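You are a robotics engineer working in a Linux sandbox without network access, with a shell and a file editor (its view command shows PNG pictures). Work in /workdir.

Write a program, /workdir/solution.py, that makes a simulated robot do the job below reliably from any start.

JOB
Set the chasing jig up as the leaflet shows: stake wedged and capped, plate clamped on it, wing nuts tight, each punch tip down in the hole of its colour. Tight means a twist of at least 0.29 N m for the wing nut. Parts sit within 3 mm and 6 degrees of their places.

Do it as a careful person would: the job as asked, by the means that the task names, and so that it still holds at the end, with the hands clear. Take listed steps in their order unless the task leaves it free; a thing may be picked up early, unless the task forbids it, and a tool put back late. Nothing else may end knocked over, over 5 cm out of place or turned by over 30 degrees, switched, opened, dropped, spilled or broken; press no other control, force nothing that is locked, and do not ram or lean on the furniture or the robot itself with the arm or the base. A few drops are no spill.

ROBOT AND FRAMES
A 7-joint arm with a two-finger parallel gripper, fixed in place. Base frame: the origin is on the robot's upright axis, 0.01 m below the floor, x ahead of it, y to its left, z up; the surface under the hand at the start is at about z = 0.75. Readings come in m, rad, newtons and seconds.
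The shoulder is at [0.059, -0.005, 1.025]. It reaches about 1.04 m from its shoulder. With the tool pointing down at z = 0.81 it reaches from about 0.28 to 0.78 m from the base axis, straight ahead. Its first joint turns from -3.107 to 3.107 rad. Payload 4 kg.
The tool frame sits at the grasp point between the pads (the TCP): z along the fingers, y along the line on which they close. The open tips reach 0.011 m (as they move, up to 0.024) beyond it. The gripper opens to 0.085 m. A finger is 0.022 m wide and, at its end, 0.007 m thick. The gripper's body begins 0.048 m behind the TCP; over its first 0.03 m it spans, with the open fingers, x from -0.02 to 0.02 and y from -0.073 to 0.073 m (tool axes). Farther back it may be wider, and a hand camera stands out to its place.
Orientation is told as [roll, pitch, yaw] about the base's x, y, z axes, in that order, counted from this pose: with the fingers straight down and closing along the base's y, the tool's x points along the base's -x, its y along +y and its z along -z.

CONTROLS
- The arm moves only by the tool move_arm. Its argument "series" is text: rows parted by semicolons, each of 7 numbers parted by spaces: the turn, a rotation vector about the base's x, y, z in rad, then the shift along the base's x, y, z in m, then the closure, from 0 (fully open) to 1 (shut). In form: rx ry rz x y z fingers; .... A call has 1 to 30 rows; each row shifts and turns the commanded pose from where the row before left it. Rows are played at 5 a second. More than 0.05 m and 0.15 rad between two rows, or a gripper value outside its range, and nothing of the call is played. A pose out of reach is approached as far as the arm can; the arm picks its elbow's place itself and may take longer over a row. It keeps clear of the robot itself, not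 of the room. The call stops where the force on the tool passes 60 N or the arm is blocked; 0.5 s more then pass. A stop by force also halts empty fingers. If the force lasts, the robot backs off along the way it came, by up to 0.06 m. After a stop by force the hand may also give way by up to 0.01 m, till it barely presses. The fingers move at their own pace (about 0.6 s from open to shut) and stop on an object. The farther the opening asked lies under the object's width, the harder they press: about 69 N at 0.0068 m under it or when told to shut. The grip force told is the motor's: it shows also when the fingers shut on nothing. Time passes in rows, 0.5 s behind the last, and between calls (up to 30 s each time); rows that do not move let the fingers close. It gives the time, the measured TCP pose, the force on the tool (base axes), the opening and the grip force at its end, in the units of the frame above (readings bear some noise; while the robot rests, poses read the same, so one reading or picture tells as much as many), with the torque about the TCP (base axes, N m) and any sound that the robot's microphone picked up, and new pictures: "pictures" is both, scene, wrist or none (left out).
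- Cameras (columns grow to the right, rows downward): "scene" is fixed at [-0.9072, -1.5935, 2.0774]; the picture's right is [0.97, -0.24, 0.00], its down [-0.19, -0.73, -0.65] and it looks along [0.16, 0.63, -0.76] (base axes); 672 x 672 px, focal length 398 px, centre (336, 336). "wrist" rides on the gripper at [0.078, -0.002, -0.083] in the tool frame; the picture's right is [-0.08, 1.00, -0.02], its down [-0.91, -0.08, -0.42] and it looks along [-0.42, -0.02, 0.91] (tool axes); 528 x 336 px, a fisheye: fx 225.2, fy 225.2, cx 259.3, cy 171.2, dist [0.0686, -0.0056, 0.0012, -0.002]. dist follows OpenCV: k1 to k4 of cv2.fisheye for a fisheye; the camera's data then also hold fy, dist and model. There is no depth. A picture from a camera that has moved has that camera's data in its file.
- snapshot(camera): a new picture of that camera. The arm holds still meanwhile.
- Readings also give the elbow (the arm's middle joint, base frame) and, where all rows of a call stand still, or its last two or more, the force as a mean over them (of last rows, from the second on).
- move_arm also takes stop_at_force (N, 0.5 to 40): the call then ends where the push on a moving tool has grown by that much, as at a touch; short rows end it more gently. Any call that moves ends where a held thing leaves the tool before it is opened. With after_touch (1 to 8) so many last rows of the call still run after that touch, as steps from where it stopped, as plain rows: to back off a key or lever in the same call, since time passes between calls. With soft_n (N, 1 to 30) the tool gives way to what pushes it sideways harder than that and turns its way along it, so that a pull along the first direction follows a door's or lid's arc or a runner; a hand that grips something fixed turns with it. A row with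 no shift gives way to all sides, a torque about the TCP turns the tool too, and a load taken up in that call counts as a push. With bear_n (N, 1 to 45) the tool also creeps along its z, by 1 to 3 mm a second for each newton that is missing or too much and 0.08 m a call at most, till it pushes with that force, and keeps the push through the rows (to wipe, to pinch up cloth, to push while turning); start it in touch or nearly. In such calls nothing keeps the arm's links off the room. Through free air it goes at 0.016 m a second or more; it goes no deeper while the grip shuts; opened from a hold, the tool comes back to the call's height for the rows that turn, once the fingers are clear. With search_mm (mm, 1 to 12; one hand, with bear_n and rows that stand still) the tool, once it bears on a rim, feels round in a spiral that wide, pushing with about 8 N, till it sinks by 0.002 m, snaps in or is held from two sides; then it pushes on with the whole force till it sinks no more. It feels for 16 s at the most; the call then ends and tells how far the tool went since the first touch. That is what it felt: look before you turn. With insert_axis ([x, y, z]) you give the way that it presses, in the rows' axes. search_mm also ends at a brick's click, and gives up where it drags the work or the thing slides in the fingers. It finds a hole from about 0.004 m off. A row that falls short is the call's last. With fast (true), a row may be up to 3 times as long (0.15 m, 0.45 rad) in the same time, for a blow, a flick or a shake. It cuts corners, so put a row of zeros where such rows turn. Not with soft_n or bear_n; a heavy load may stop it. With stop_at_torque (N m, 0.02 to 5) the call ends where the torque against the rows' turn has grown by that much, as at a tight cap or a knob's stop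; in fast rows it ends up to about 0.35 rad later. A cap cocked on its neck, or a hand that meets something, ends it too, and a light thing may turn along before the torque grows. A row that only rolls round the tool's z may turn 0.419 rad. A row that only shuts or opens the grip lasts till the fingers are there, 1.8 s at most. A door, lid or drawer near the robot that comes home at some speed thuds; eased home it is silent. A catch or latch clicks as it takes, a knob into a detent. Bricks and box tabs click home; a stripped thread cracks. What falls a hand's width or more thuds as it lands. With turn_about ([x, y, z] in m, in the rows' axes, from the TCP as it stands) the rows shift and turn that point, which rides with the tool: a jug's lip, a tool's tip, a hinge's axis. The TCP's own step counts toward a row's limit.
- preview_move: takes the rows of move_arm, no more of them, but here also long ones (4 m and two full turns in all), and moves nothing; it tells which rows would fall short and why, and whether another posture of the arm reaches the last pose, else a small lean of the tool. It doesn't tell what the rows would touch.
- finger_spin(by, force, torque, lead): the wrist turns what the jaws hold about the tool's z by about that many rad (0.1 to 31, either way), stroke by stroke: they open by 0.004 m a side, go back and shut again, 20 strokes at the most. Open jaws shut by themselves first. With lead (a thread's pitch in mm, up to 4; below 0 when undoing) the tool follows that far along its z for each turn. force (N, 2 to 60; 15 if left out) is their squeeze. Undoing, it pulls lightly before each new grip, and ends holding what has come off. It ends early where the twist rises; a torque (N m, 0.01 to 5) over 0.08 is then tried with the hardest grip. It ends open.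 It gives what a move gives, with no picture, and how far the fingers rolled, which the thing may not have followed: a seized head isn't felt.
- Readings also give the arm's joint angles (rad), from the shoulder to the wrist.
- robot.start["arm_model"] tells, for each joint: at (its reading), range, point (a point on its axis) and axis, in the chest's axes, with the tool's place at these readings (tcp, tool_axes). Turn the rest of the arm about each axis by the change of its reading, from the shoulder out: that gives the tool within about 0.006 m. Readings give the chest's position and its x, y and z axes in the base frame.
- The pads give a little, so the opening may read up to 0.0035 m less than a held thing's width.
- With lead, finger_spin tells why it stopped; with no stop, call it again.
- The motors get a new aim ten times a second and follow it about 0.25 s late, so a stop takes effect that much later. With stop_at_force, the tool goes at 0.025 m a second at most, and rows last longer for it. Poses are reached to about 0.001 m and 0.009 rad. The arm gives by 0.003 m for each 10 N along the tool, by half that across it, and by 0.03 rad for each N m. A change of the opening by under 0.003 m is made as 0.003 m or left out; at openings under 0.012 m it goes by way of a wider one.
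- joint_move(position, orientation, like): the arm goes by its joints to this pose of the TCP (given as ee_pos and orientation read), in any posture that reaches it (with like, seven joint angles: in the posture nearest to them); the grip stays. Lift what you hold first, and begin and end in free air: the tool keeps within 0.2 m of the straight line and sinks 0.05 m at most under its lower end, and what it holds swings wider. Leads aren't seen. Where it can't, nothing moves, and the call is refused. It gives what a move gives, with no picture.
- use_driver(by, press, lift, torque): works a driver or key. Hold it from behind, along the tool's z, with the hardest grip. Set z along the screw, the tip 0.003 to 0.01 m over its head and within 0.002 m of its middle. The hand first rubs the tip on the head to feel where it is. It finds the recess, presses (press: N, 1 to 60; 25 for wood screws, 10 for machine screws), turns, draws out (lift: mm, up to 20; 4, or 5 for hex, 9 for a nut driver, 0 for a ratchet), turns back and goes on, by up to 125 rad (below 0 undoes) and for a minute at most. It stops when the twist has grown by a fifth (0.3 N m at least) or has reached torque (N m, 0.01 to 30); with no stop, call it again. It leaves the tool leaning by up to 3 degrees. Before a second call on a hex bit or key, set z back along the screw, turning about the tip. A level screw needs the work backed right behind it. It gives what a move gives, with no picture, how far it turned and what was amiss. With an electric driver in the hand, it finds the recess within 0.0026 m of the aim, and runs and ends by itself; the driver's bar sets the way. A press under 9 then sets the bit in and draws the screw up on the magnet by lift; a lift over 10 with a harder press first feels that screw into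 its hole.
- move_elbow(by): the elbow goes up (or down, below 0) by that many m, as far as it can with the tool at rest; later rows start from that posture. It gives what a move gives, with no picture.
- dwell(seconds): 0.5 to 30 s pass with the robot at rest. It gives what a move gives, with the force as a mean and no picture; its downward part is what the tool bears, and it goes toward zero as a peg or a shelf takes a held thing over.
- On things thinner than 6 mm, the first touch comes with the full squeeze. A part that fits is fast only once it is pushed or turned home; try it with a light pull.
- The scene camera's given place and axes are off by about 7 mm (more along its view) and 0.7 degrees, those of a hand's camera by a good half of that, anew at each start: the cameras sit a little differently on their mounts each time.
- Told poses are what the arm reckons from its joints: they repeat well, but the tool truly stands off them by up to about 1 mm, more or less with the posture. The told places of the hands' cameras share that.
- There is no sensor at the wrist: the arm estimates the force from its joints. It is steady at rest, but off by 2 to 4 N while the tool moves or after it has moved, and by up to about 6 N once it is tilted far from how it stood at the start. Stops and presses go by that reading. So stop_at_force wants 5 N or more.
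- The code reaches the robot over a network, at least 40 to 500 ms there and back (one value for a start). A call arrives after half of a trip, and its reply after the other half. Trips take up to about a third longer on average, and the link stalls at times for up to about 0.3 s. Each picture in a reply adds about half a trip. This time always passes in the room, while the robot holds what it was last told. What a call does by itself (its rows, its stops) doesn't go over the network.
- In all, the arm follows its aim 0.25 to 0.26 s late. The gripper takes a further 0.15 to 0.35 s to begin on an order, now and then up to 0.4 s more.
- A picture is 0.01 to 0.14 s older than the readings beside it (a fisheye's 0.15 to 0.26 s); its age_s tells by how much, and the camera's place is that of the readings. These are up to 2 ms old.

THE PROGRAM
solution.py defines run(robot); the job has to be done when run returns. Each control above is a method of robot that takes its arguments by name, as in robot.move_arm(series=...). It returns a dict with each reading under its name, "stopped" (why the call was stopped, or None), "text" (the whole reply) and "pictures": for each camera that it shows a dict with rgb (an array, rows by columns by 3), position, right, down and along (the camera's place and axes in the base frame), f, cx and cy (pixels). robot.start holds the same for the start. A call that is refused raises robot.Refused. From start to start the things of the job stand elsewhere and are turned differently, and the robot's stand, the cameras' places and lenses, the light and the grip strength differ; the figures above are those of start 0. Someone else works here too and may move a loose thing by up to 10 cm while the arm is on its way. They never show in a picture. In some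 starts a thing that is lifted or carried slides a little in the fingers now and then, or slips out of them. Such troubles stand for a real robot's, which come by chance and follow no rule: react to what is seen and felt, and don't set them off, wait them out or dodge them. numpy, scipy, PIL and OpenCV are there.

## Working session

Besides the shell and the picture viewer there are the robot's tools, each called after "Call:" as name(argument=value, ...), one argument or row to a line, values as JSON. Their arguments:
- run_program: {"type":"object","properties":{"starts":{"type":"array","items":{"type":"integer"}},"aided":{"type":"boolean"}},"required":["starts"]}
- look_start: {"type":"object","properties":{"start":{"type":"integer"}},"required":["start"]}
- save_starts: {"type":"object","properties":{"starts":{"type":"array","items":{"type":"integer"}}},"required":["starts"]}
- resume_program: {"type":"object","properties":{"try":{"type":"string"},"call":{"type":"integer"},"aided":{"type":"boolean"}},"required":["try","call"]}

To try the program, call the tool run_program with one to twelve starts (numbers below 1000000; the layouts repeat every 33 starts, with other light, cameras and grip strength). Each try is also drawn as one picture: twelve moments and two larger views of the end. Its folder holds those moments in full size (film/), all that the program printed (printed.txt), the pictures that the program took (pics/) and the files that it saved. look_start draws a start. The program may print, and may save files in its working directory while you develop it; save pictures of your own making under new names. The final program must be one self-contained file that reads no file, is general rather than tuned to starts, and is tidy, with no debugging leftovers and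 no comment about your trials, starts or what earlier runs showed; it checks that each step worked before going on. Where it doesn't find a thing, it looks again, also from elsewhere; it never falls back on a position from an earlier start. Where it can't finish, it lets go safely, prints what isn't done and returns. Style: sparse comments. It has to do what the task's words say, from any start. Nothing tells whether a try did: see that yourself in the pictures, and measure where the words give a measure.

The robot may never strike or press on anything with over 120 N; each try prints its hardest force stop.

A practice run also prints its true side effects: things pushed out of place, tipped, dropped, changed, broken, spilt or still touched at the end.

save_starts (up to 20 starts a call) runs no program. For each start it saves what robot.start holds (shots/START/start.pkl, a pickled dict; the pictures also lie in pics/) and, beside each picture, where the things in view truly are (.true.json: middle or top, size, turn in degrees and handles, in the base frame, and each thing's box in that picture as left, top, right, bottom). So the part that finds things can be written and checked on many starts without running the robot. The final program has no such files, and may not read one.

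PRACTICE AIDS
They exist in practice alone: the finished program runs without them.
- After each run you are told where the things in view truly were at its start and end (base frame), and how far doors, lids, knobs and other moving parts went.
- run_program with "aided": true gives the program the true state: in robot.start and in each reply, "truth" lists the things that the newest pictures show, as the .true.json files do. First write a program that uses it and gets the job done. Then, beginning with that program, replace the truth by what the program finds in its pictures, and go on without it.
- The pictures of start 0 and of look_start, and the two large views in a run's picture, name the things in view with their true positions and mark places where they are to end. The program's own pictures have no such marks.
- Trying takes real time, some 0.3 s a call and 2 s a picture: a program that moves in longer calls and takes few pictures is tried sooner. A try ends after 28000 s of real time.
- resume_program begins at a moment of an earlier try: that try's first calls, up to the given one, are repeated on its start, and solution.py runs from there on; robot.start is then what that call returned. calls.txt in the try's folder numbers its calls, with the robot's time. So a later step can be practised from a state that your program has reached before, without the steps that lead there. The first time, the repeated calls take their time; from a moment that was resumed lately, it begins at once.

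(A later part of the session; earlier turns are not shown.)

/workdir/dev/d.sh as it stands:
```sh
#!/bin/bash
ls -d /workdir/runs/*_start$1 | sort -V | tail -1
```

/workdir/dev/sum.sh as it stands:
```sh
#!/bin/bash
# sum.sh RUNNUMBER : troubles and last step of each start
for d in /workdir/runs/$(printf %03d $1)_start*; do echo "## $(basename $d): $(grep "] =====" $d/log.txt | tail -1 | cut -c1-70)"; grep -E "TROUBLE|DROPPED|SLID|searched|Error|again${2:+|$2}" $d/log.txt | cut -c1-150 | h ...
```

Call:
run_program(
  starts=[3000,3001,3002,3003,3004,3005,3006,3007,3008,3009,3010],
  aided=false,
)

```text
start 3000: the program ran to its end; ended at 1659 s after 760 calls; force stops 0; side effects: none; picture: runs/059_start3000/film.png
truly, at the start (base frame, m): round steel stake middle [0.305, 0.654, 0.775], turned 67.0 degrees; pale wedge middle [-0.096, 0.755, 0.749], turned -19.0 degrees; leather cap middle [0.057, 0.773, 0.748], turned -29.0 degrees; fish scale plate middle [0.04, 0.593, 0.748], turned 51.0 degrees; clamp dog middle [0.532, 0.219, 0.744], turned -99.0 degrees; clamp dog middle [0.295, 0.204, 0.744], turned 46.0 degrees; clamp dog middle [0.4, 0.306, 0.744], turned 151.0 degrees; red banded punch middle [0.578, 0.344, 0.791], turned 32.0 degrees; yellow banded punch middle [0.646, 0.297, 0.791], turned 105.0 degrees; green banded punch middle [0.612, 0.32, 0.791], turned 103.0 degrees; blue banded punch middle [0.545, 0.367, 0.791], turned 43.0 degrees; wing nut middle [0.694, 0.183, 0.747], turned 58.0 degrees; wing nut middle [0.533, 0.125, 0.747], turned 108.0 degrees; wing nut middle [0.463, 0.129, 0.747], turned -13.0 degrees; punch stand middle [0.595, 0.332, 0.764], turned -35.0 degrees
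truly, at the end (base frame, m): fish scale plate middle [0.245, 0.449, 0.856], turned 21.0 degrees; clamp dog middle [0.269, 0.361, 0.87], turned -75.0 degrees; clamp dog middle [0.16, 0.471, 0.87], turned 165.0 degrees; clamp dog middle [0.311, 0.511, 0.87], turned 45.0 degrees; red banded punch middle [0.364, 0.304, 0.745], turned 52.0 degrees; yellow banded punch middle [0.646, 0.297, 0.791], turned 105.0 degrees; wing nut middle [0.27, 0.36, 0.884], turned -152.0 degrees; wing nut middle [0.158, 0.472, 0.884], turned -131.0 degrees; wing nut middle [0.311, 0.512, 0.884], turned 36.0 degrees; punch stand middle [0.595, 0.332, 0.764], turned -35.0 degrees; chasing beater middle [0.735, 0.364, 0.761], turned -55.0 degrees
Wing nut tightened with 0.70 N m.
Wing nut tightened with 0.66 N m.
Wing nut tightened with 0.83 N m.
Stopped because the punch can't be taken where it lies. Not done: rack punch 1, rack punch 2, rack punch 3, rack punch 4, check the clamped plate.

start 3001: the program ran to its end; ended at 1667 s after 800 calls; force stops 1, the hardest at 98 N; side effects: none; picture: runs/059_start3001/film.png
truly, at the start (base frame, m): round steel stake middle [0.549, 0.372, 0.779], turned -120.0 degrees; pale wedge middle [0.035, 0.694, 0.749], turned 139.0 degrees; leather cap middle [0.342, 0.809, 0.747], turned 156.0 degrees; fish scale plate middle [0.127, 0.534, 0.747], turned -29.0 degrees; clamp dog middle [0.401, 0.121, 0.743], turned -140.0 degrees; clamp dog middle [0.671, 0.304, 0.743], turned -56.0 degrees; clamp dog middle [0.63, -0.039, 0.743], turned -74.0 degrees; red banded punch middle [0.566, 0.2, 0.796], turned 18.0 degrees; yellow banded punch middle [0.584, 0.157, 0.796], turned -123.0 degrees; green banded punch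 middle [0.603, 0.113, 0.796], turned 116.0 degrees; blue banded punch middle [0.621, 0.07, 0.796], turned -149.0 degrees; wing nut middle [0.473, 0.103, 0.746], turned 3.0 degrees; wing nut middle [0.219, 0.289, 0.746], turned -142.0 degrees; wing nut middle [0.545, 0.444, 0.746], turned -51.0 degrees; punch stand middle [0.594, 0.135, 0.765], turned -67.0 degrees
truly, at the end (base frame, m): pale wedge middle [0.327, 0.355, 0.797], turned -54.0 degrees; fish scale plate middle [0.342, 0.367, 0.872], turned 68.0 degrees; clamp dog middle [0.248, 0.409, 0.888], turned 156.0 degrees; clamp dog middle [0.427, 0.427, 0.888], turned 36.0 degrees; clamp dog middle [0.355, 0.264, 0.888], turned -87.0 degrees; red banded punch middle [0.402, 0.192, 0.816], turned 15.0 degrees; yellow banded punch middle [0.441, 0.221, 0.816], turned -34.0 degrees; green banded punch middle [0.482, 0.25, 0.816], turned 87.0 degrees; blue banded punch middle [0.52, 0.278, 0.816], turned -139.0 degrees; wing nut middle [0.354, 0.262, 0.904], turned -27.0 degrees; wing nut middle [0.247, 0.409, 0.904], turned 10.0 degrees; wing nut middle [0.428, 0.428, 0.904], turned -10.0 degrees; stake keeper middle [0.284, 0.591, 0.759], turned -63.0 degrees; leaflet middle [0.615, 0.611, 0.864], turned -47.0 degrees
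Wing nut tightened with 1.07 N m.
Wing nut tightened with 0.87 N m.
Wing nut tightened with 1.15 N m.
The chasing jig is set up.

start 3002: the program ran to its end; ended at 1344 s after 740 calls; force stops 0; side effects: none; picture: runs/059_start3002/film.png
truly, at the start (base frame, m): round steel stake middle [0.681, 0.112, 0.772], turned -110.0 degrees; pale wedge middle [0.667, 0.259, 0.744], turned 53.0 degrees; leather cap middle [0.513, 0.39, 0.742], turned 118.0 degrees; fish scale plate middle [0.438, 0.237, 0.743], turned -34.0 degrees; clamp dog middle [0.321, -0.524, 0.738], turned -102.0 degrees; clamp dog middle [0.46, -0.534, 0.738], turned -169.0 degrees; clamp dog middle [0.529, -0.258, 0.738], turned 52.0 degrees; red banded punch middle [0.375, -0.444, 0.789], turned 0.0 degrees; yellow banded punch middle [0.396, -0.405, 0.789], turned -28.0 degrees; green banded punch middle [0.417, -0.366, 0.789], turned 23.0 degrees; blue banded punch middle [0.437, -0.327, 0.789], turned -39.0 degrees; wing nut middle [0.201, -0.381, 0.741], turned -99.0 degrees; wing nut middle [0.315, 0.023, 0.741], turned 12.0 degrees; wing nut middle [0.4, -0.233, 0.741], turned -9.0 degrees; punch stand middle [0.406, -0.386, 0.759], turned -118.0 degrees
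truly, at the end (base frame, m): fish scale plate middle [0.455, -0.014, 0.859], turned 134.0 degrees; clamp dog middle [0.424, 0.077, 0.874], turned 108.0 degrees; clamp dog middle [0.389, -0.087, 0.874], turned -132.0 degrees; clamp dog middle [0.55, -0.035, 0.874], turned -12.0 degrees; red banded punch middle [0.37, -0.164, 0.807], turned 4.0 degrees; yellow banded punch middle [0.416, -0.174, 0.807], turned 61.0 degrees; green banded punch middle [0.459, -0.183, 0.807], turned -5.0 degrees; blue banded punch middle [0.506, -0.193, 0.807], turned -25.0 degrees; wing nut middle [0.389, -0.088, 0.889], turned -113.0 degrees; wing nut middle [0.551, -0.035, 0.889], turned -104.0 degrees; wing nut middle [0.424, 0.078, 0.889], turned 108.0 degrees; stake keeper middle [0.594, 0.158, 0.753], turned -144.0 degrees; leaflet middle [0.849, -0.011, 0.871], turned -101.0 degrees
Wing nut tightened with 0.73 N m.
Wing nut tightened with 0.78 N m.
Wing nut tightened with 1.08 N m.
The chasing jig is set up.

start 3003: the program ran to its end; ended at 1537 s after 731 calls; force stops 0; side effects: none; picture: runs/059_start3003/film.png
truly, at the start (base frame, m): round steel stake middle [0.741, 0.08, 0.787], turned -8.0 degrees; pale wedge middle [0.467, 0.467, 0.76], turned -87.0 degrees; leather cap middle [0.704, 0.431, 0.759], turned -22.0 degrees; fish scale plate middle [0.453, 0.256, 0.759], turned 124.0 degrees; clamp dog middle [0.585, -0.265, 0.755], turned 131.0 degrees; clamp dog middle [0.755, -0.417, 0.755], turned -31.0 degrees; clamp dog middle [0.449, -0.184, 0.755], turned 23.0 degrees; yellow banded punch middle [0.674, -0.287, 0.803], turned -173.0 degrees; green banded punch middle [0.672, -0.245, 0.803], turned 160.0 degrees; blue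 banded punch middle [0.675, -0.33, 0.803], turned 32.0 degrees; wing nut middle [0.433, -0.084, 0.758], turned -123.0 degrees; wing nut middle [0.566, -0.439, 0.758], turned 156.0 degrees; wing nut middle [0.531, -0.355, 0.758], turned 16.0 degrees
truly, at the end (base frame, m): pale wedge middle [0.554, 0.031, 0.804], turned -88.0 degrees; fish scale plate middle [0.572, 0.033, 0.87], turned -82.0 degrees; clamp dog middle [0.522, 0.11, 0.885], turned 122.0 degrees; clamp dog middle [0.529, -0.051, 0.885], turned -117.0 degrees; clamp dog middle [0.664, 0.036, 0.885], turned 3.0 degrees; red banded punch middle [0.528, -0.128, 0.82], turned 111.0 degrees; yellow banded punch middle [0.573, -0.126, 0.82], turned -84.0 degrees; green banded punch middle [0.617, -0.124, 0.82], turned -48.0 degrees; blue banded punch middle [0.66, -0.122, 0.82], turned 81.0 degrees; wing nut middle [0.666, 0.035, 0.9], turned 124.0 degrees; wing nut middle [0.528, -0.052, 0.9], turned 114.0 degrees; wing nut middle [0.521, 0.111, 0.9], turned 124.0 degrees; stake keeper middle [0.624, 0.296, 0.769], turned -63.0 degrees; punch stand middle [0.673, -0.266, 0.775], turned -88.0 degrees
Wing nut tightened with 1.04 N m.
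Wing nut tightened with 0.80 N m.
Wing nut tightened with 0.86 N m.
The chasing jig is set up.

start 3004: the program ran to its end; ended at 1472 s after 796 calls; force stops 0; side effects: none; picture: runs/059_start3004/film.png
truly, at the start (base frame, m): round steel stake middle [0.479, 0.55, 0.78], turned -40.0 degrees; pale wedge middle [0.284, 0.725, 0.753], turned 74.0 degrees; leather cap middle [0.075, 0.672, 0.751], turned 110.0 degrees; fish scale plate middle [0.181, 0.516, 0.752], turned 113.0 degrees; clamp dog middle [0.521, -0.011, 0.748], turned -169.0 degrees; clamp dog middle [0.628, -0.033, 0.748], turned 28.0 degrees; clamp dog middle [0.6, 0.12, 0.748], turned -87.0 degrees; red banded punch middle [0.72, 0.108, 0.796], turned -13.0 degrees; yellow banded punch middle [0.675, 0.178, 0.796], turned -138.0 degrees; blue banded punch middle [0.652, 0.214, 0.796], turned 7.0 degrees; wing nut middle [0.862, 0.11, 0.75], turned -87.0 degrees; wing nut middle [0.553, 0.065, 0.75], turned 147.0 degrees; punch stand middle [0.686, 0.161, 0.768], turned -57.0 degrees
truly, at the end (base frame, m): fish scale plate middle [0.403, 0.344, 0.863], turned 79.0 degrees; clamp dog middle [0.316, 0.375, 0.877], turned 161.0 degrees; clamp dog middle [0.42, 0.254, 0.877], turned -80.0 degrees; clamp dog middle [0.473, 0.404, 0.877], turned 41.0 degrees; red banded punch middle [0.467, 0.192, 0.813], turned -17.0 degrees; yellow banded punch middle [0.501, 0.221, 0.813], turned -56.0 degrees; green banded punch middle [0.534, 0.251, 0.813], turned 125.0 degrees; blue banded punch middle [0.567, 0.278, 0.813], turned 155.0 degrees; wing nut middle [0.474, 0.405, 0.892], turned -79.0 degrees; wing nut middle [0.42, 0.251, 0.892], turned 81.0 degrees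; wing nut middle [0.314, 0.375, 0.892], turned 117.0 degrees; stake keeper middle [0.375, 0.581, 0.762], turned -79.0 degrees
Wing nut tightened with 0.73 N m.
Wing nut tightened with 0.61 N m.
Wing nut tightened with 0.88 N m.
The chasing jig is set up.

start 3005: the program ran to its end; ended at 1404 s after 739 calls; force stops 0; side effects: none; picture: runs/059_start3005/film.png
truly, at the start (base frame, m): round steel stake middle [0.74, 0.512, 0.771], turned -143.0 degrees; pale wedge middle [0.407, 0.619, 0.743], turned -53.0 degrees; leather cap middle [0.621, 0.495, 0.742], turned -31.0 degrees; fish scale plate middle [0.386, 0.42, 0.742], turned -163.0 degrees; clamp dog middle [0.328, 0.125, 0.738], turned -61.0 degrees; clamp dog middle [0.412, -0.055, 0.738], turned -162.0 degrees; red banded punch middle [0.556, -0.128, 0.786], turned 15.0 degrees; yellow banded punch middle [0.602, -0.199, 0.786], turned -47.0 degrees; green banded punch middle [0.579, -0.163, 0.786], turned -105.0 degrees; blue banded punch middle [0.533, -0.092, 0.786], turned -106.0 degrees; wing nut middle [0.576, -0.303, 0.741], turned -147.0 degrees; wing nut middle [0.501, -0.223, 0.741], turned 107.0 degrees
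truly, at the end (base frame, m): pale wedge middle [0.477, 0.159, 0.787], turned -82.0 degrees; fish scale plate middle [0.496, 0.161, 0.854], turned -5.0 degrees; clamp dog middle [0.438, 0.235, 0.868], turned 127.0 degrees; clamp dog middle [0.586, 0.173, 0.868], turned 8.0 degrees; clamp dog middle [0.46, 0.075, 0.868], turned -112.0 degrees; red banded punch middle [0.466, -0.002, 0.804], turned -24.0 degrees; yellow banded punch middle [0.51, 0.005, 0.804], turned 15.0 degrees; green banded punch middle [0.555, 0.011, 0.804], turned 18.0 degrees; blue banded punch middle [0.598, 0.017, 0.804], turned 23.0 degrees; wing nut middle [0.459, 0.074, 0.883], turned -54.0 degrees; wing nut middle [0.437, 0.236, 0.883], turned -42.0 degrees; wing nut middle [0.588, 0.174, 0.883], turned 132.0 degrees; stake keeper middle [0.621, 0.362, 0.753], turned -38.0 degrees; punch stand middle [0.567, -0.145, 0.758], turned -57.0 degrees; leaflet middle [0.829, 0.216, 0.858], turned -82.0 degrees
Wing nut tightened with 0.61 N m.
Wing nut tightened with 0.86 N m.
Wing nut tightened with 0.77 N m.
The chasing jig is set up.

start 3006: the program ran to its end; ended at 1486 s after 739 calls; force stops 0; side effects: none; picture: runs/059_start3006/film.png
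truly, at the start (base frame, m): round steel stake middle [0.29, 0.79, 0.773], turned -105.0 degrees; pale wedge middle [-0.003, 0.619, 0.744], turned -30.0 degrees; leather cap middle [-0.045, 0.682, 0.743], turned -77.0 degrees; fish scale plate middle [0.093, 0.487, 0.743], turned 122.0 degrees; clamp dog middle [0.556, 0.093, 0.739], turned -113.0 degrees; clamp dog middle [0.632, 0.329, 0.739], turned -33.0 degrees; clamp dog middle [0.54, -0.017, 0.739], turned 21.0 degrees; red banded punch middle [0.623, 0.184, 0.79], turned -175.0 degrees; yellow banded punch middle [0.558, 0.248, 0.79], turned 27.0 degrees; green banded punch middle [0.525, 0.28, 0.79], turned -68.0 degrees; blue banded punch middle [0.59, 0.216, 0.79], turned 40.0 degrees; wing nut middle [0.333, 0.107, 0.742], turned 140.0 degrees; wing nut middle [0.645, -0.005, 0.742], turned -118.0 degrees
truly, at the end (base frame, m): pale wedge middle [0.287, 0.362, 0.791], turned -44.0 degrees; fish scale plate middle [0.302, 0.375, 0.863], turned 62.0 degrees; clamp dog middle [0.204, 0.401, 0.879], turned 166.0 degrees; clamp dog middle [0.37, 0.447, 0.879], turned 46.0 degrees; clamp dog middle [0.329, 0.279, 0.879], turned -74.0 degrees; red banded punch middle [0.385, 0.219, 0.809], turned 153.0 degrees; yellow banded punch middle [0.418, 0.254, 0.809], turned -19.0 degrees; green banded punch middle [0.451, 0.287, 0.809], turned -66.0 degrees; blue banded punch middle [0.485, 0.321, 0.809], turned 175.0 degrees; wing nut middle [0.372, 0.448, 0.895], turned 29.0 degrees; wing nut middle [0.203, 0.4, 0.895], turned 49.0 degrees; wing nut middle [0.328, 0.278, 0.895], turned 27.0 degrees; stake keeper middle [0.268, 0.603, 0.754], turned -47.0 degrees; punch stand middle [0.574, 0.232, 0.76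], turned -44.0 degrees
Wing nut tightened with 0.78 N m.
Wing nut tightened with 0.74 N m.
Wing nut tightened with 0.78 N m.
The chasing jig is set up.

start 3007: the program ran to its end; ended at 1587 s after 757 calls; force stops 0; side effects: none; picture: runs/059_start3007/film.png
truly, at the start (base frame, m): round steel stake middle [0.642, 0.143, 0.778], turned 40.0 degrees; pale wedge middle [0.564, 0.533, 0.751], turned 111.0 degrees; leather cap middle [0.713, 0.476, 0.75], turned 64.0 degrees; fish scale plate middle [0.392, 0.344, 0.75], turned -87.0 degrees; clamp dog middle [0.391, -0.248, 0.746], turned -92.0 degrees; clamp dog middle [0.444, -0.419, 0.746], turned 107.0 degrees; clamp dog middle [0.429, -0.324, 0.746], turned -168.0 degrees; red banded punch middle [0.486, -0.24, 0.794], turned 153.0 degrees; yellow banded punch middle [0.485, -0.197, 0.794], turned -121.0 degrees; green banded punch middle [0.484, -0.111, 0.794], turned -101.0 degrees; blue banded punch middle [0.485, -0.154, 0.794], turned -74.0 degrees; wing nut middle [0.351, -0.173, 0.749], turned -106.0 degrees; wing nut middle [0.579, -0.089, 0.749], turned 122.0 degrees; wing nut middle [0.579, -0.271, 0.749], turned -178.0 degrees; punch stand middle [0.485, -0.175, 0.766], turned -89.0 degrees
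truly, at the end (base frame, m): fish scale plate middle [0.461, 0.122, 0.863], turned 81.0 degrees; clamp dog middle [0.555, 0.127, 0.877], turned 4.0 degrees; clamp dog middle [0.419, 0.038, 0.877], turned -117.0 degrees; clamp dog middle [0.411, 0.201, 0.877], turned 122.0 degrees; red banded punch middle [0.419, -0.039, 0.812], turned 141.0 degrees; yellow banded punch middle [0.464, -0.036, 0.812], turned -14.0 degrees; green banded punch middle [0.508, -0.034, 0.812], turned -13.0 degrees; blue banded punch middle [0.553, -0.032, 0.812], turned 64.0 degrees; wing nut middle [0.41, 0.202, 0.892], turned 29.0 degrees; wing nut middle [0.556, 0.127, 0.892], turned -172.0 degrees; wing nut middle [0.418, 0.037, 0.892], turned 6.0 degrees; stake keeper middle [0.596, 0.322, 0.76], turned -123.0 degrees; punch stand middle [0.485, -0.175, 0.766], turned -89.0 degrees
Wing nut tightened with 0.63 N m.
Wing nut tightened with 1.03 N m.
Wing nut tightened with 0.85 N m.
The chasing jig is set up.

start 3008: the program ran to its end; ended at 1577 s after 763 calls; force stops 0; side effects: cb nut1 on the floor; picture: runs/059_start3008/film.png
truly, at the start (base frame, m): round steel stake middle [0.671, 0.032, 0.787], turned -174.0 degrees; pale wedge middle [0.545, 0.389, 0.758], turned 12.0 degrees; leather cap middle [0.474, 0.321, 0.757], turned 59.0 degrees; fish scale plate middle [0.685, 0.311, 0.757], turned 123.0 degrees; clamp dog middle [0.352, -0.507, 0.752], turned -13.0 degrees; clamp dog middle [0.239, -0.485, 0.752], turned -17.0 degrees; clamp dog middle [0.554, -0.373, 0.752], turned 75.0 degrees; red banded punch middle [0.423, -0.325, 0.803], turned 160.0 degrees; yellow banded punch middle [0.416, -0.37, 0.803], turned -105.0 degrees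; green banded punch middle [0.409, -0.414, 0.803], turned 89.0 degrees; blue banded punch middle [0.431, -0.281, 0.803], turned 100.0 degrees; wing nut middle [0.179, -0.401, 0.756], turned 170.0 degrees; wing nut middle [0.35, -0.246, 0.756], turned -91.0 degrees; wing nut middle [0.312, -0.317, 0.756], turned 52.0 degrees; stake keeper middle [0.569, 0.13, 0.768], turned -78.0 degrees; leaflet middle [0.795, -0.135, 0.89], turned -105.0 degrees
truly, at the end (base frame, m): pale wedge middle [0.377, -0.023, 0.797], turned -104.0 degrees; fish scale plate middle [0.447, -0.041, 0.875], turned -100.0 degrees; clamp dog middle [0.42, 0.054, 0.89], turned 106.0 degrees; clamp dog middle [0.378, -0.112, 0.89], turned -134.0 degrees; clamp dog middle [0.542, -0.065, 0.89], turned -15.0 degrees; red banded punch middle [0.423, -0.325, 0.803], turned 160.0 degrees; yellow banded punch middle [0.416, -0.37, 0.803], turned -105.0 degrees; green banded punch middle [0.409, -0.414, 0.803], turned 89.0 degrees; blue banded punch middle [0.431, -0.281, 0.803], turned 100.0 degrees; wing nut middle [0.42, 0.055, 0.906], turned 167.0 degrees; wing nut middle [0.544, -0.066, 0.906], turned 153.0 degrees; leaflet middle [0.795, -0.135, 0.89], turned -105.0 degrees; punch stand middle [0.42, -0.348, 0.774], turned -99.0 degrees; chasing beater middle [0.621, -0.547, 0.768], turned -45.0 degrees; stake keeper middle [0.569, 0.13, 0.768], turned -78.0 degrees
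Wing nut tightened with 0.72 N m.
Wing nut tightened with 0.89 N m.
Stopped because the wing nut can't be taken where it lies. Not done: start wing nut 3, tighten wing nut 3, rack punch 1, rack punch 2, rack punch 3, rack punch 4, check the clamped plate.

start 3009: the program ran to its end; ended at 1375 s after 715 calls; force stops 0; side effects: none; picture: runs/059_start3009/film.png
truly, at the start (base frame, m): round steel stake middle [0.58, 0.653, 0.774], turned -74.0 degrees; pale wedge middle [0.252, 0.717, 0.747], turned 116.0 degrees; leather cap middle [0.655, 0.295, 0.746], turned 89.0 degrees; fish scale plate middle [0.337, 0.498, 0.746], turned 169.0 degrees; clamp dog middle [0.524, 0.048, 0.742], turned 55.0 degrees; clamp dog middle [0.426, 0.006, 0.742], turned -93.0 degrees; clamp dog middle [0.631, -0.127, 0.742], turned 88.0 degrees; red banded punch middle [0.685, 0.01, 0.79], turned -101.0 degrees; yellow banded punch middle [0.69, 0.052, 0.79], turned -55.0 degrees; green banded punch middle [0.695, 0.094, 0.79], turned 66.0 degrees; blue banded punch middle [0.7, 0.135, 0.79], turned 91.0 degrees; wing nut middle [0.302, 0.187, 0.745], turned -73.0 degrees; wing nut middle [0.584, 0.082, 0.745], turned 5.0 degrees; wing nut middle [0.511, -0.173, 0.745], turned 62.0 degrees; punch stand middle [0.693, 0.073, 0.762], turned -97.0 degrees
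truly, at the end (base frame, m): fish scale plate middle [0.465, 0.264, 0.857], turned -45.0 degrees; clamp dog middle [0.556, 0.282, 0.871], turned 12.0 degrees; clamp dog middle [0.404, 0.333, 0.871], turned 131.0 degrees; clamp dog middle [0.436, 0.176, 0.871], turned -109.0 degrees; red banded punch middle [0.447, 0.101, 0.807], turned -107.0 degrees; yellow banded punch middle [0.49, 0.11, 0.807], turned -68.0 degrees; green banded punch middle [0.534, 0.119, 0.807], turned 174.0 degrees; blue banded punch middle [0.577, 0.128, 0.807], turned -123.0 degrees; wing nut middle [0.404, 0.333, 0.885], turned 6.0 degrees; wing nut middle [0.557, 0.282, 0.885], turned -14.0 degrees; wing nut middle [0.436, 0.175, 0.885], turned 166.0 degrees; stake keeper middle [0.597, 0.51, 0.756], turned -71.0 degrees; punch stand middle [0.693, 0.073, 0.762], turned -97.0 degrees
Wing nut tightened with 0.75 N m.
Wing nut tightened with 0.88 N m.
Wing nut tightened with 0.90 N m.
The chasing jig is set up.

start 3010: the program ran to its end; ended at 1464 s after 756 calls; force stops 0; side effects: none; picture: runs/059_start3010/film.png
truly, at the start (base frame, m): round steel stake middle [0.347, 0.692, 0.774], turned -51.0 degrees; pale wedge middle [0.054, 0.598, 0.745], turned 134.0 degrees; leather cap middle [0.147, 0.696, 0.744], turned -23.0 degrees; fish scale plate middle [0.196, 0.46, 0.744], turned -21.0 degrees; clamp dog middle [0.225, 0.251, 0.739], turned 96.0 degrees; clamp dog middle [0.5, 0.057, 0.739], turned 14.0 degrees; clamp dog middle [0.546, -0.191, 0.739], turned -116.0 degrees; red banded punch middle [0.663, 0.033, 0.792], turned -158.0 degrees; yellow banded punch middle [0.691, -0.004, 0.792], turned 76.0 degrees; green banded punch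 middle [0.608, 0.106, 0.792], turned 170.0 degrees; blue banded punch middle [0.635, 0.07, 0.792], turned 178.0 degrees; wing nut middle [0.388, -0.001, 0.742], turned 148.0 degrees; wing nut middle [0.338, 0.093, 0.742], turned 141.0 degrees; wing nut middle [0.681, -0.076, 0.742], turned 32.0 degrees
truly, at the end (base frame, m): pale wedge middle [0.35, 0.287, 0.793], turned -54.0 degrees; fish scale plate middle [0.366, 0.299, 0.865], turned 151.0 degrees; clamp dog middle [0.448, 0.357, 0.881], turned 35.0 degrees; clamp dog middle [0.274, 0.341, 0.881], turned 156.0 degrees; clamp dog middle [0.376, 0.198, 0.881], turned -85.0 degrees; red banded punch middle [0.421, 0.128, 0.811], turned -169.0 degrees; yellow banded punch middle [0.46, 0.155, 0.811], turned 102.0 degrees; green banded punch middle [0.499, 0.183, 0.811], turned 137.0 degrees; blue banded punch middle [0.538, 0.212, 0.811], turned -158.0 degrees; wing nut middle [0.273, 0.341, 0.897], turned -138.0 degrees; wing nut middle [0.45, 0.358, 0.897], turned -150.0 degrees; wing nut middle [0.376, 0.196, 0.897], turned -164.0 degrees; leaflet middle [0.628, 0.46, 0.868], turned -45.0 degrees; stake keeper middle [0.313, 0.582, 0.755], turned -52.0 degrees
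Wing nut tightened with 0.77 N m.
Wing nut tightened with 0.90 N m.
Wing nut tightened with 0.77 N m.
The chasing jig is set up.
```

```bash
cd /workdir && dev/sum.sh 59 "no way" 16; grep -n "stopped=" runs/059_start3001/trace.txt | grep -v stop_at | cut -c1-420
```

```text
## 059_start3000: [760] ===== end t 1659.2
[91] searched 60.5 [-43.  -42.4   4.9] [-1.1 -2.3  0.8]
[99] searched 60.0 [-42.7 -42.    4.7] [-0.2 -2.  -2. ]
[107] searched 58.4 [-40.  -42.6   2.1] [-1.  -1.6 -0.2]
[108] TROUBLE the wedge did not go in
[237] TROUBLE the dog has moved
[239] TROUBLE the dog is not where it was
[253] TROUBLE the dog slipped
[254] DROPPED dog at [0.3607 0.2248 0.0201] from [0.3596 0.2252]
[254] TROUBLE the dog is not where it was
[679] no way True the held thing left the tool; the commanded pose is now the measured one
[679] TROUBLE the way was not free
[680] DROPPED punch at [0.39   0.3265 0.1454] from [0.5791 0.3436]
[680] TROUBLE the punch is not where it was
[696] TROUBLE the punch was not gripped
[730] TROUBLE the punch can't be taken where it lies
[732] TROUBLE the punch can't be taken where it lies
## 059_start3001: [800] ===== end t 1666.9
[413] TROUBLE the wing nut is not where it was
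[427] no way True stopped in row 3: the force on the tool passed its limit at 98 N (the readings are from after the stop); the commanded pose is now t
[427] TROUBLE the way was not free
## 059_start3002: [740] ===== end t 1343.5
[305] searched -3.5 [-0.5 -1.1 -3.5] [-0.5  1.3 -0.4]
## 059_start3003: [731] ===== end t 1536.5
[388] no way True the held thing left the tool; the commanded pose is now the measured one
[388] TROUBLE the way was not free
[389] DROPPED wing nut at [ 0.5171 -0.312   0.0461] from [ 0.5277 -0.3445]
[389] TROUBLE the wing nut is not where it was
## 059_start3004: [796] ===== end t 1471.6
[217] TROUBLE the dog was not gripped
[219] TROUBLE the dog is not where it was
## 059_start3005: [739] ===== end t 1404.1
[88] searched 63.8 [-63.1  -8.1   5. ] [-0.8  1.2  1.1]
[90]    SLID 
[126]    SLID 
[192] searched 0.2 [-0.2 -1.9  0.2] [-1.8  1.4  4.4]
[262] no way True the held thing left the tool; the commanded pose is now the measured one
[262] TROUBLE the way was not free
[263] DROPPED wing nut at [0.6769 0.1696 0.1417] from [ 0.7669 -0.1306]
[263] TROUBLE the wing nut is not where it was
[313] no way True the held thing left the tool; the commanded pose is now the measured one
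[313] TROUBLE the way was not free
[314] DROPPED wing nut at [0.4395 0.4341 0.0597] from [0.4508 0.4319]
[314] TROUBLE the wing nut is not where it was
[432]    SLID 
## 059_start3006: [739] ===== end t 1485.9
[53] no way True stopped in row 7: the held thing left the tool; the commanded pose is now the measured one
[53] TROUBLE the way was not free
[54] DROPPED stake at [0.2907 0.7886 0.0937] from [0.2903 0.7888]
[54] TROUBLE the stake is not where it was
## 059_start3007: [757] ===== end t 1586.9
[72] TROUBLE the wedge has moved
[74] TROUBLE the wedge is not where it was
[268] no way True the held thing left the tool; the commanded pose is now the measured one
[268] TROUBLE the way was not free
[269] DROPPED wing nut at [ 0.5779 -0.0893  0.0828] from [ 0.5696 -0.0946]
[269] TROUBLE the wing nut is not where it was
[594] TROUBLE the wing nut is not tight
## 059_start3008: [763] ===== end t 1577.0
[77] TROUBLE the wedge has moved
[100] searched -1.2 [ 1.3 -0.2  3. ] [ 0.7 -0.7 -0.4]
[119] TROUBLE the wedge is not in its place
[164] no way True None
[164] TROUBLE the way was not free
[343] TROUBLE the wing nut is not where it was
[636] no way True the held thing left the tool; the commanded pose is now the measured one
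[636] TROUBLE the way was not free
[637] DROPPED wing nut at [ 0.2599 -0.5006  0.046 ] from [ 0.19   -0.5021]
[637] TROUBLE the wing nut is not where it was
[659] TROUBLE the wing nut slipped
[660] DROPPED wing nut at [ 0.2196 -0.5033  0.0227] from [ 0.2303 -0.5037]
[660] TROUBLE the wing nut is not where it was
[682] no way True the held thing left the tool; the commanded pose is now the measured one
[682] TROUBLE the way was not free
[683] DROPPED wing nut at [ 0.1965 -0.4628  0.1778] from [ 0.2363 -0.4942]
## 059_start3009: [715] ===== end t 1375.0
## 059_start3010: [756] ===== end t 1464.0
427:427 move_arm {'n': 3, 'd': [0.0, 0.0, -100.0], 'g': 85.0} -> stopped=stopped in row 3: the force on the tool passed its limit at 98 N (the readings are from after the stop); the commanded pose is now the measured one ee_pos=[0.2713, 0.2139, 0.8543] orientation=[-0.002, 0.527, -1.0] ft_force=[0.0, -1.8, 2.3] torque=[0.08, -0.05, -0.11] finger_gap=0.0848 grip_force=0.1 joint angles=[0.007, 0.461, -0.34, 2.269, -0.6
```

```bash
cd /workdir && cat dev/lg.sh dev/tr.sh; dev/lg.sh 059_start3001 405 450; dev/tr.sh 3001 '412,430p' 250
```

```text
#!/bin/bash
# lg.sh RUNDIR from to [width]
awk -F'[][]' -v a=$2 -v b=$3 '$2>=a && $2<=b' /workdir/runs/$1/log.txt | grep -v "stroke" | sed 's/np.float64//g;s/np.int64//g' | cut -c1-${4:-150}
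#!/bin/bash
# tr.sh START sed-range
sed -n "$2" $(/workdir/dev/d.sh $1)/trace.txt | sed -E 's/orientation=[^]]*\] //; s/mean force=[^]]*\] //; s/the force on the tool changed.*got//; s/([0-9]\.[0-9]{4})[0-9]+/\1/g; s/finger_gap/gap/; s/ft_force/F/; s/joint angles/q/; s/grip_force/g/' | cut -c1-${3:-300}
[405] twists [0.   0.   0.99 1.07]
[406] borne 1.07
[408] on stud 0.61 [0.  0.  0.1] 
[408] ===== 13 start wing nut 2 t 868.0 cpu 71
[413] TROUBLE the wing nut is not where it was
[416] sighted wing nut 0.16 1.09 rest 121/0 0 
[419] sighted wing nut 0.04 1.16 rest 121/0 0 
[421] sighted wing nut 0.04 1.16 rest 121/0 0 
[424]   slant rest 121/0 
[424] plan wing nut inf
[424]   detour crosswise 8.17
[427] no way True stopped in row 3: the force on the tool passed its limit at 98 N (the readings are from after the stop); the commanded pose is now t
[427] TROUBLE the way was not free
[432] sighted wing nut 0.04 1.16 rest 121/0 0 
[434]   slant rest 121/0 
[434] plan wing nut inf
[434]   detour crosswise 9.64
[440] hover wing nut 1.06 [-0.2  0.4 -0. ] 
[442] touch -2.9 [-0.1 -2.1  2. ]
[443] gripped wing nut 0.2 97.5 lean 30
[444] ref [0.5 0.2 0.3] 
412 move_arm {'n': 4, 'd': [0.0, 0.0, -160.0], 'g': 54.9} -> ee_pos=[0.1655, 0.2913, 0.817] F=[0.1, 0.5, 1.8] torque=[0.07, 0.08, -0.03] gap=0.0549 g=0.0 q=[1.133, 0.532, -0.574, 2.32, 1.08, 0.726, -2.608] joints allow=[0.698, -5.934]
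413 move_arm {'pictures': 'wrist', 'n': 1, 'd': [0.0, 0.0, 0.0], 'g': 54.9} -> ee_pos=[0.1653, 0.2912, 0.8171] F=[0.1, 0.4, 1.6] torque=[0.07, 0.08, -0.01] gap=0.0549 g=0.4 q=[1.133, 0.531, -0.574, 2.323, 1.082, 0.723, -2.609] joints allow=[0.698, -5
414 move_arm {'n': 1, 'd': [0.0, 0.0, 0.0], 'g': 85.0} -> ee_pos=[0.1653, 0.2912, 0.8171] F=[0.1, 0.4, 1.5] torque=[0.07, 0.08, -0.02] gap=0.0848 g=0.0 q=[1.133, 0.532, -0.574, 2.323, 1.082, 0.723, -2.609] joints allow=[0.698, -5.934]
415 joint_move {'position': [0.1794, 0.3296, 0.8985], 'orientation': [0.0, 0.3490, 2.3561], 'like': [1.4609, 0.4394, -3.1338e-17, 1.8909, 0.3115, 1.0564, -2.4340]} -> ee_pos=[0.1788, 0.3299, 0.8994] F=[0.5, -0.1, 1.2] torque=[0.21, 0.08, -0.01] gap=0
416 move_arm {'pictures': 'wrist', 'n': 1, 'd': [0.0, 0.0, 0.0], 'g': 85.0} -> ee_pos=[0.1789, 0.3297, 0.8991] F=[0.4, -0.1, 1.2] torque=[0.21, 0.06, 0.0] gap=0.0848 g=0.1 q=[1.463, 0.44, 0.0, 1.89, 0.316, 1.059, -2.433] joints allow=[0.698, -6.283]
417 joint_move {'position': [0.2220, 0.2272, 0.8560], 'orientation': [0.0, 0.3490, 2.8797], 'like': [1.0767, 0.3044, -0.3216, 2.3862, 0.7853, 0.6511, -2.3259]} -> ee_pos=[0.2214, 0.2269, 0.8566] F=[-0.8, 1.5, 1.1] torque=[-0.07, -0.01, -0.1] gap=0.08
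418 move_arm {'n': 1, 'd': [0.0, 0.0, -40.0], 'g': 85.0} -> ee_pos=[0.2214, 0.2267, 0.8161] F=[-2.4, 1.1, 1.2] torque=[-0.11, -0.33, -0.07] gap=0.0848 g=0.1 q=[1.267, 0.426, -0.089, 2.429, 0.939, 0.485, -2.492] joints allow=[0.873, -6.109]
419 move_arm {'pictures': 'wrist', 'n': 1, 'd': [0.0, 0.0, 0.0], 'g': 85.0} -> ee_pos=[0.2216, 0.2275, 0.8162] F=[-1.8, 0.1, 2.0] torque=[0.07, -0.21, 0.01] gap=0.0848 g=0.1 q=[1.269, 0.428, -0.087, 2.429, 0.944, 0.483, -2.496] joints allow=[0.873, -
420 joint_move {'position': [0.2217, 0.2272, 0.8160], 'orientation': [0.0, 0.3490, 2.8797], 'like': [1.1543, 0.4334, -0.2397, 2.4327, 1.0047, 0.5391, -2.5745]} -> ee_pos=[0.2214, 0.2276, 0.8162] F=[-0.9, 0.6, 0.6] torque=[0.0, -0.18, -0.09] gap=0.084
421 move_arm {'pictures': 'wrist', 'n': 1, 'd': [0.0, 0.0, 0.0], 'g': 85.0} -> ee_pos=[0.2217, 0.2274, 0.8162] F=[-0.7, 0.5, 0.6] torque=[0.01, -0.16, -0.09] gap=0.0848 g=0.1 q=[1.169, 0.436, -0.215, 2.426, 1.0, 0.529, -2.56] joints allow=[0.873, -6.
422 joint_move {'position': [0.1540, 0.1082, 0.8030], 'orientation': [0.4170, -0.1566, 2.3487], 'like': [0.5736, 0.5199, -0.1075, 2.4250, -0.0823, 0.6328, -1.3613]} -> ee_pos=[0.1534, 0.1083, 0.8032] F=[-1.4, -0.7, 1.0] torque=[0.19, -0.24, -0.16] ga
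423 joint_move {'position': [0.2830, 0.1862, 0.8219], 'orientation': [-1.1102e-16, -0.6981, 1.8325], 'like': [-0.0216, 0.6039, 1.8729e-19, 2.4240, -1.1646, 0.7366, -0.1626]} -> ee_pos=[0.2826, 0.1866, 0.8222] F=[-0.7, -1.4, 0.2] torque=[0.03, -0.2, -
424 move_arm {'pictures': 'wrist', 'n': 1, 'd': [0.0, 0.0, 0.0], 'g': 85.0} -> ee_pos=[0.2824, 0.1867, 0.8223] F=[-0.7, -1.3, 0.2] torque=[0.02, -0.19, -0.13] gap=0.0848 g=0.1 q=[-0.026, 0.602, -0.003, 2.423, -1.152, 0.737, -0.173] joints allow=[2.96
425 move_arm {'n': 2, 'd': [0.0, 0.0, 81.7], 'g': 85.0} -> ee_pos=[0.2828, 0.1859, 0.9042] F=[1.3, 0.3, 1.7] torque=[-0.16, 0.0, 0.0] gap=0.0848 g=0.1 q=[0.049, 0.323, 0.091, 2.361, -0.902, 0.941, -0.541] joints allow=[2.618, -6.283]
426 joint_move {'position': [0.2717, 0.2127, 0.9036], 'orientation': [3.1574e-13, 0.5235, -1.0009], 'like': [0.0175, 0.3100, -0.3141, 2.2222, -0.5651, 0.8445, 2.2439]} -> ee_pos=[0.2713, 0.2128, 0.9039] F=[0.2, -2.5, -0.2] torque=[0.4, 0.01, -0.04] g
427 move_arm {'n': 3, 'd': [0.0, 0.0, -100.0], 'g': 85.0} -> stopped=stopped in row 3: the force on the tool passed its limit at 98 N (the readings are from after the stop); the commanded pose is now the measured one ee_pos=[0.2713, 0.2139, 0.8543] F
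428 move_arm {'n': 2, 'd': [0.0, 0.0, 50.0], 'g': 85.0} -> ee_pos=[0.2713, 0.2139, 0.9044] F=[1.7, 0.4, 0.8] torque=[-0.02, 0.18, 0.1] gap=0.0848 g=0.2 q=[0.002, 0.321, -0.333, 2.213, -0.557, 0.843, 2.236] joints allow=[5.585, -2.967] stops so far=1,
429 joint_move {'position': [0.2733, 0.1852, 0.8858], 'orientation': [-0.0778, 0.2978, -1.1679], 'like': [0.6618, 0.2632, 0.3270, 2.2479, -0.5259, 0.8178, 2.0410]} -> ee_pos=[0.2731, 0.1858, 0.8857] F=[-0.2, 0.2, 0.6] torque=[-0.04, -0.12, -0.08] gap
430 joint_move {'position': [0.2809, 0.1700, 0.9043], 'orientation': [1.1102e-16, 0.1745, -1.3089], 'like': [1.3217, 0.2055, 0.9870, 2.2829, -0.4948, 0.7927, 1.8461]} -> ee_pos=[0.2805, 0.1703, 0.9048] F=[0.9, -0.1, 0.9] torque=[0.01, 0.1, 0.05] gap=
```

```bash
cd /workdir && dev/lg.sh 059_start3008 66 170; dev/tr.sh 3008 '96,128p' 230
```

```text
[68] sighted wedge 0.04 1.19 rest 0/0 0 
[73]   slant rest 0/0 
[73] plan wedge 0.82
[77] hover wedge 0.11 [-2.  -0.5 -0. ] 
[77] TROUBLE the wedge has moved
[79] sighted wedge 0.04 0.71 rest 0/0 0 
[81]   slant rest 0/0 
[81] plan wedge 0.6
[83] hover wedge 0.78 [-0.2 -3.4 -0. ] 
[85] gripped wedge 0.3 81.7 lean 0
[86] ref [-0.1  0.2  0. ] 
[94] reseat wedge 1.32 1.38 [ 0.1 -0.  -3.8] [ 0.   1.4 -0. ]  gap -0.2
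[94] jig shift [-0.5  0.2  0. ] 0.92
[98] pressed 30.2 [-29.2   7.8   1.7] [-0.6 -1.   1.8]
[100] searched -1.2 [ 1.3 -0.2  3. ] [ 0.7 -0.7 -0.4]
[102] ===== 4 drive the wedge t 253.6 cpu 56
[108] pushed wedge -12.1 [-1.2 -0.7  0.5] lean 0
[112] confirm wedge 0.3 [ 2.9 -0.4 -0. ] 
[115] confirm wedge 0.27 [ 0.  -1.3 -0. ] 
[117] confirm wedge 0.44 [0.5 2.7 0. ] 
[119] TROUBLE the wedge is not in its place
[125] pushed wedge -12.2 [ 0.3 -0.8  0.7] lean 0
[129] confirm wedge 0.7 [-0.2 -0.5 -0. ] 
[129] ===== 5 cap the stake t 297.2 cpu 57
[134] sighted cap 0.04 1.13 rest 0/0 0 
[134] plan cap 0.2
[137] hover cap 1.19 [ 0.1  1.7 -0. ] 
[139] gripped cap 0.0 31.3 lean 0
[140] ref [0.5 0.1 0. ] 
[148] reseat cap 1.81 1.82 [ 0.1 -0.3 -0.4] [ 0.  -0.4  0. ]  gap 0.0
[148] jig shift [-0.4 -0.2  0. ] 0.85
[150] pressed -1.4 [ 0.2  0.2 -1.4] [0.6 0.3 0. ]
[153] confirm cap 0.87 [-0.1  1.1 -0. ] 
[153] ===== 6 lay the plate t 333.9 cpu 58
[156] sighted plate 0.04 1.25 rest 0/0 0 
[156] plan plate 3.58
[159] hover plate 1.34 [-0.5 -0.2  0. ] 
[162] gripped plate 0.3 77.7 lean 50
[164] no way True None
[164] TROUBLE the way was not free
96 move_arm {'n': 1, 'd': [1.0, 0.0, 0.0], 'g': 0.2} -> ee_pos=[0.2924, -0.0014, 0.8239] F=[-0.4, -0.8, -0.3] torque=[-0.11, -0.13, 0.0] gap=0.012 g=81.5 q=[-0.442, 0.346, -0.522, 2.475, 0.435, 0.398, -0.709] joints allow=[4.712, 
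97 move_arm {'stop_at_force': 8, 'n': 25, 'd': [72.3, -18.4, -2.6], 'g': 0.2} -> stopped=stopped in row 17: 
98 move_arm {'stop_at_force': 8, 'n': 11, 'd': [31.3, -8.0, -1.1], 'g': 0.2} -> stopped=stopped in row 3: 
99 move_arm {'bear_n': 10, 'search_mm': 3, 'insert_axis': [0.9684, -0.2465, -0.0349], 'n': 2, 'd': [0.0, 0.0, 0.0], 'g': 0.2} -> stopped=stopped in row 2: it sank and bears again, or is held from two sides; the commanded pose is n
100 move_arm {'stop_at_force': 10, 'n': 12, 'd': [-33.2, 8.4, 1.2], 'g': 0.2} -> ee_pos=[0.3636, -0.0196, 0.8245] F=[0.7, -0.7, -0.4] torque=[0.23, 0.02, -0.14] gap=0.012 g=82.2 q=[-0.438, 0.445, -0.482, 2.262, 0.421, 0.518, -0.62
101 move_arm {'n': 1, 'd': [0.0, 0.0, 0.0], 'g': 23.0} -> ee_pos=[0.3636, -0.0196, 0.8245] F=[0.8, -0.7, -0.2] torque=[0.23, 0.02, -0.13] gap=0.0228 g=0.1 q=[-0.438, 0.445, -0.482, 2.262, 0.421, 0.518, -0.621] joints allow=[4.189,
102 move_arm {'n': 3, 'd': [0.0, 0.0, 40.0], 'g': 23.0} -> ee_pos=[0.3635, -0.0196, 0.8644] F=[0.2, 0.2, -0.3] torque=[-0.05, -0.04, -0.21] gap=0.0228 g=0.0 q=[-0.522, 0.347, -0.567, 2.211, 0.309, 0.658, -0.515] joints allow=[4.36
103 move_arm {'n': 1, 'd': [0.0, 0.0, 0.0], 'g': 0.0} -> ee_pos=[0.3637, -0.0196, 0.8644] F=[0.2, 0.2, -0.4] torque=[-0.05, -0.05, -0.2] gap=0.0 g=65.2 q=[-0.52, 0.347, -0.567, 2.21, 0.309, 0.658, -0.513] joints allow=[4.363, -4.7
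104 move_arm {'n': 1, 'd': [0.0, 0.0, 2.8], 'g': 0.0} -> ee_pos=[0.3639, -0.0201, 0.8667] F=[0.3, 0.4, -0.7] torque=[-0.18, -0.03, -0.22] gap=0.0 g=65.5 q=[-0.524, 0.342, -0.571, 2.208, 0.304, 0.665, -0.508] joints allow=[4.363, -
105 joint_move {'position': [0.3311, -0.0114, 0.8667], 'orientation': [0.0, 0.0, 2.8923], 'like': [-0.3763, 0.2392, -0.3955, 2.3156, 0.1599, 0.6105, -0.3896]} -> ee_pos=[0.3307, -0.0111, 0.8667] F=[0.7, -0.8, 0.6] torque=[0.12, -0
106 move_arm {'n': 1, 'd': [0.0, 0.0, -40.0], 'g': 0.0} -> ee_pos=[0.3312, -0.0112, 0.8265] F=[-0.2, -0.7, 1.1] torque=[0.13, -0.1, 0.06] gap=0.0 g=65.6 q=[-0.323, 0.368, -0.351, 2.36, 0.291, 0.454, -0.518] joints allow=[4.363, -4
107 move_arm {'n': 1, 'd': [1.0, 0.0, 0.0], 'g': 0.0} -> ee_pos=[0.3318, -0.0117, 0.8269] F=[-0.4, -0.2, 0.4] torque=[-0.03, -0.18, 0.0] gap=0.0 g=65.3 q=[-0.325, 0.367, -0.349, 2.36, 0.291, 0.452, -0.517] joints allow=[4.363, -4.
108 move_arm {'stop_at_force': 9, 'n': 19, 'd': [35.9, -9.1, 0.0], 'g': 0.0} -> ee_pos=[0.368, -0.0213, 0.8272] F=[-1.2, -0.7, 0.5] torque=[0.0, -0.24, -0.08] gap=0.0 g=65.2 q=[-0.337, 0.421, -0.342, 2.25, 0.29, 0.511, -0.48] join
109 move_arm {'n': 1, 'd': [-14.5, 3.7, 0.0], 'g': 0.0} -> ee_pos=[0.3535, -0.0174, 0.827] F=[-0.3, -0.3, 0.3] torque=[0.1, -0.15, -0.02] gap=0.0 g=65.5 q=[-0.328, 0.398, -0.34, 2.295, 0.29, 0.485, -0.492] joints allow=[4.189, -4.
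110 move_arm {'n': 3, 'd': [0.0, 0.0, 40.0], 'g': 0.0} -> ee_pos=[0.3537, -0.0175, 0.8668] F=[0.2, 0.7, -0.8] torque=[-0.14, -0.13, -0.06] gap=0.0 g=65.2 q=[-0.393, 0.295, -0.405, 2.241, 0.199, 0.637, -0.405] joints allow=[4.363, 
111 move_arm {'n': 1, 'd': [0.0, 0.0, 0.0], 'g': 60.0} -> ee_pos=[0.3537, -0.0175, 0.8669] F=[0.3, 0.7, -0.8] torque=[-0.15, -0.11, -0.06] gap=0.0605 g=0.4 q=[-0.393, 0.295, -0.405, 2.239, 0.199, 0.639, -0.405] joints allow=[4.363
112 move_arm {'pictures': 'wrist', 'n': 1, 'd': [0.0, 0.0, 0.0], 'g': 60.0} -> ee_pos=[0.3537, -0.0175, 0.8669] F=[0.3, 0.7, -0.8] torque=[-0.14, -0.11, -0.09] gap=0.0605 g=0.1 q=[-0.393, 0.295, -0.405, 2.239, 0.199, 0.639, -0.405
113 move_arm {'n': 1, 'd': [0.0, 0.0, 20.0], 'g': 60.0} -> ee_pos=[0.3536, -0.0171, 0.8866] F=[0.6, -0.6, -1.0] torque=[0.1, -0.02, -0.07] gap=0.0605 g=0.2 q=[-0.415, 0.246, -0.422, 2.211, 0.159, 0.71, -0.365] joints allow=[2.967,
114 joint_move {'position': [0.4431, -0.0348, 0.9123], 'orientation': [0.0, -0.3490, 2.6179], 'like': [-0.1828, 0.5611, -6.9172e-17, 1.6120, -0.1188, 1.3006, -0.2897]} -> ee_pos=[0.4434, -0.0348, 0.9124] F=[-1.5, 0.8, 0.1] torque=
115 move_arm {'pictures': 'wrist', 'n': 1, 'd': [0.0, 0.0, 0.0], 'g': 60.0} -> ee_pos=[0.4432, -0.035, 0.9126] F=[-1.6, 0.8, 0.1] torque=[-0.2, -0.3, -0.02] gap=0.0605 g=0.1 q=[-0.18, 0.56, 0.003, 1.613, -0.115, 1.3, -0.293] joint
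116 joint_move {'position': [0.4405, -0.0277, 0.9123], 'orientation': [0.0, -0.3490, 3.1415], 'like': [-0.0569, 0.5695, 5.8433e-18, 1.5963, 0.0200, 1.3242, 0.0486]} -> ee_pos=[0.4409, -0.0277, 0.9121] F=[0.5, -1.2, 1.3] torque=[0.
117 move_arm {'pictures': 'wrist', 'n': 1, 'd': [0.0, 0.0, 0.0], 'g': 60.0} -> ee_pos=[0.4408, -0.0278, 0.912] F=[0.4, -1.2, 1.3] torque=[0.23, -0.18, -0.12] gap=0.0605 g=0.1 q=[-0.063, 0.569, -0.002, 1.595, 0.017, 1.323, 0.051] j
118 joint_move {'position': [0.4346, -0.0228, 0.9123], 'orientation': [0.0, -0.3490, -2.6179], 'like': [0.0644, 0.5308, -1.7648e-18, 1.6681, 0.1598, 1.2616, 0.3859]} -> ee_pos=[0.435, -0.0233, 0.9125] F=[0.8, -1.4, 0.4] torque=[0.
119 move_arm {'pictures': 'wrist', 'n': 1, 'd': [0.0, 0.0, 0.0], 'g': 60.0} -> ee_pos=[0.4343, -0.0224, 0.9125] F=[0.6, -2.0, 0.8] torque=[0.31, -0.16, -0.17] gap=0.0605 g=0.1 q=[0.056, 0.531, -0.009, 1.669, 0.162, 1.264, 0.386] j
120 move_arm {'n': 1, 'd': [0.0, 0.0, 0.0], 'g': 0.0} -> ee_pos=[0.4343, -0.0225, 0.9126] F=[0.6, -2.0, 0.7] torque=[0.31, -0.16, -0.17] gap=0.0 g=64.9 q=[0.056, 0.531, -0.009, 1.669, 0.162, 1.264, 0.386] joints allow=[4.712, -3.6
121 joint_move {'position': [0.3843, -0.0178, 0.9089], 'orientation': [-0.1609, 0.0094, -1.4464], 'like': [-0.4167, 0.3685, -0.4941, 1.9581, 0.2014, 1.0284, 1.5139]} -> ee_pos=[0.3843, -0.0175, 0.9087] F=[0.3, -0.2, -1.5] torque=[
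122 joint_move {'position': [0.3311, -0.0114, 0.9067], 'orientation': [0.0, 0.0, -0.2492], 'like': [-0.8895, 0.2061, -0.9792, 2.2473, 0.2408, 0.7928, 2.6418]} -> ee_pos=[0.3311, -0.0119, 0.9071] F=[-0.2, 0.7, 0.9] torque=[-0.07, -
123 move_arm {'n': 2, 'd': [0.0, 0.0, -80.0], 'g': 0.0} -> ee_pos=[0.3309, -0.0115, 0.8262] F=[-0.4, -0.7, 1.0] torque=[0.25, -0.07, 0.09] gap=0.0 g=65.2 q=[-0.6, 0.442, -0.705, 2.353, 0.585, 0.518, 2.314] joints allow=[6.283, -1.
124 move_arm {'n': 1, 'd': [1.0, 0.0, 1.0], 'g': 0.0} -> ee_pos=[0.3323, -0.0116, 0.8275] F=[-1.3, 0.0, 0.6] torque=[-0.03, -0.28, -0.06] gap=0.0 g=65.6 q=[-0.578, 0.436, -0.696, 2.347, 0.592, 0.529, 2.297] joints allow=[6.283, -1
125 move_arm {'stop_at_force': 9, 'n': 19, 'd': [36.1, -9.2, 0.0], 'g': 0.0} -> ee_pos=[0.3682, -0.0208, 0.8281] F=[0.3, -0.8, 0.7] torque=[-0.04, 0.06, 0.01] gap=0.0 g=65.2 q=[-0.585, 0.494, -0.693, 2.239, 0.593, 0.595, 2.337] jo
126 move_arm {'n': 1, 'd': [-14.5, 3.7, 0.0], 'g': 0.0} -> ee_pos=[0.3538, -0.0173, 0.8278] F=[1.5, -1.2, -0.1] torque=[0.24, 0.25, -0.02] gap=0.0 g=65.2 q=[-0.583, 0.471, -0.695, 2.285, 0.595, 0.567, 2.318] joints allow=[6.283, -
127 move_arm {'n': 3, 'd': [0.0, 0.0, 40.0], 'g': 0.0} -> ee_pos=[0.3538, -0.0176, 0.8675] F=[1.3, -0.3, -2.6] torque=[0.08, 0.16, -0.16] gap=0.0 g=65.8 q=[-0.703, 0.382, -0.822, 2.229, 0.457, 0.7, 2.45] joints allow=[6.283, -1.74
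128 move_arm {'n': 1, 'd': [0.0, 0.0, 0.0], 'g': 60.0} -> ee_pos=[0.3536, -0.0176, 0.8678] F=[1.4, -0.7, -2.5] torque=[0.13, 0.11, -0.18] gap=0.0607 g=0.4 q=[-0.705, 0.382, -0.824, 2.229, 0.456, 0.702, 2.452] joints allow=[6.283, 
```

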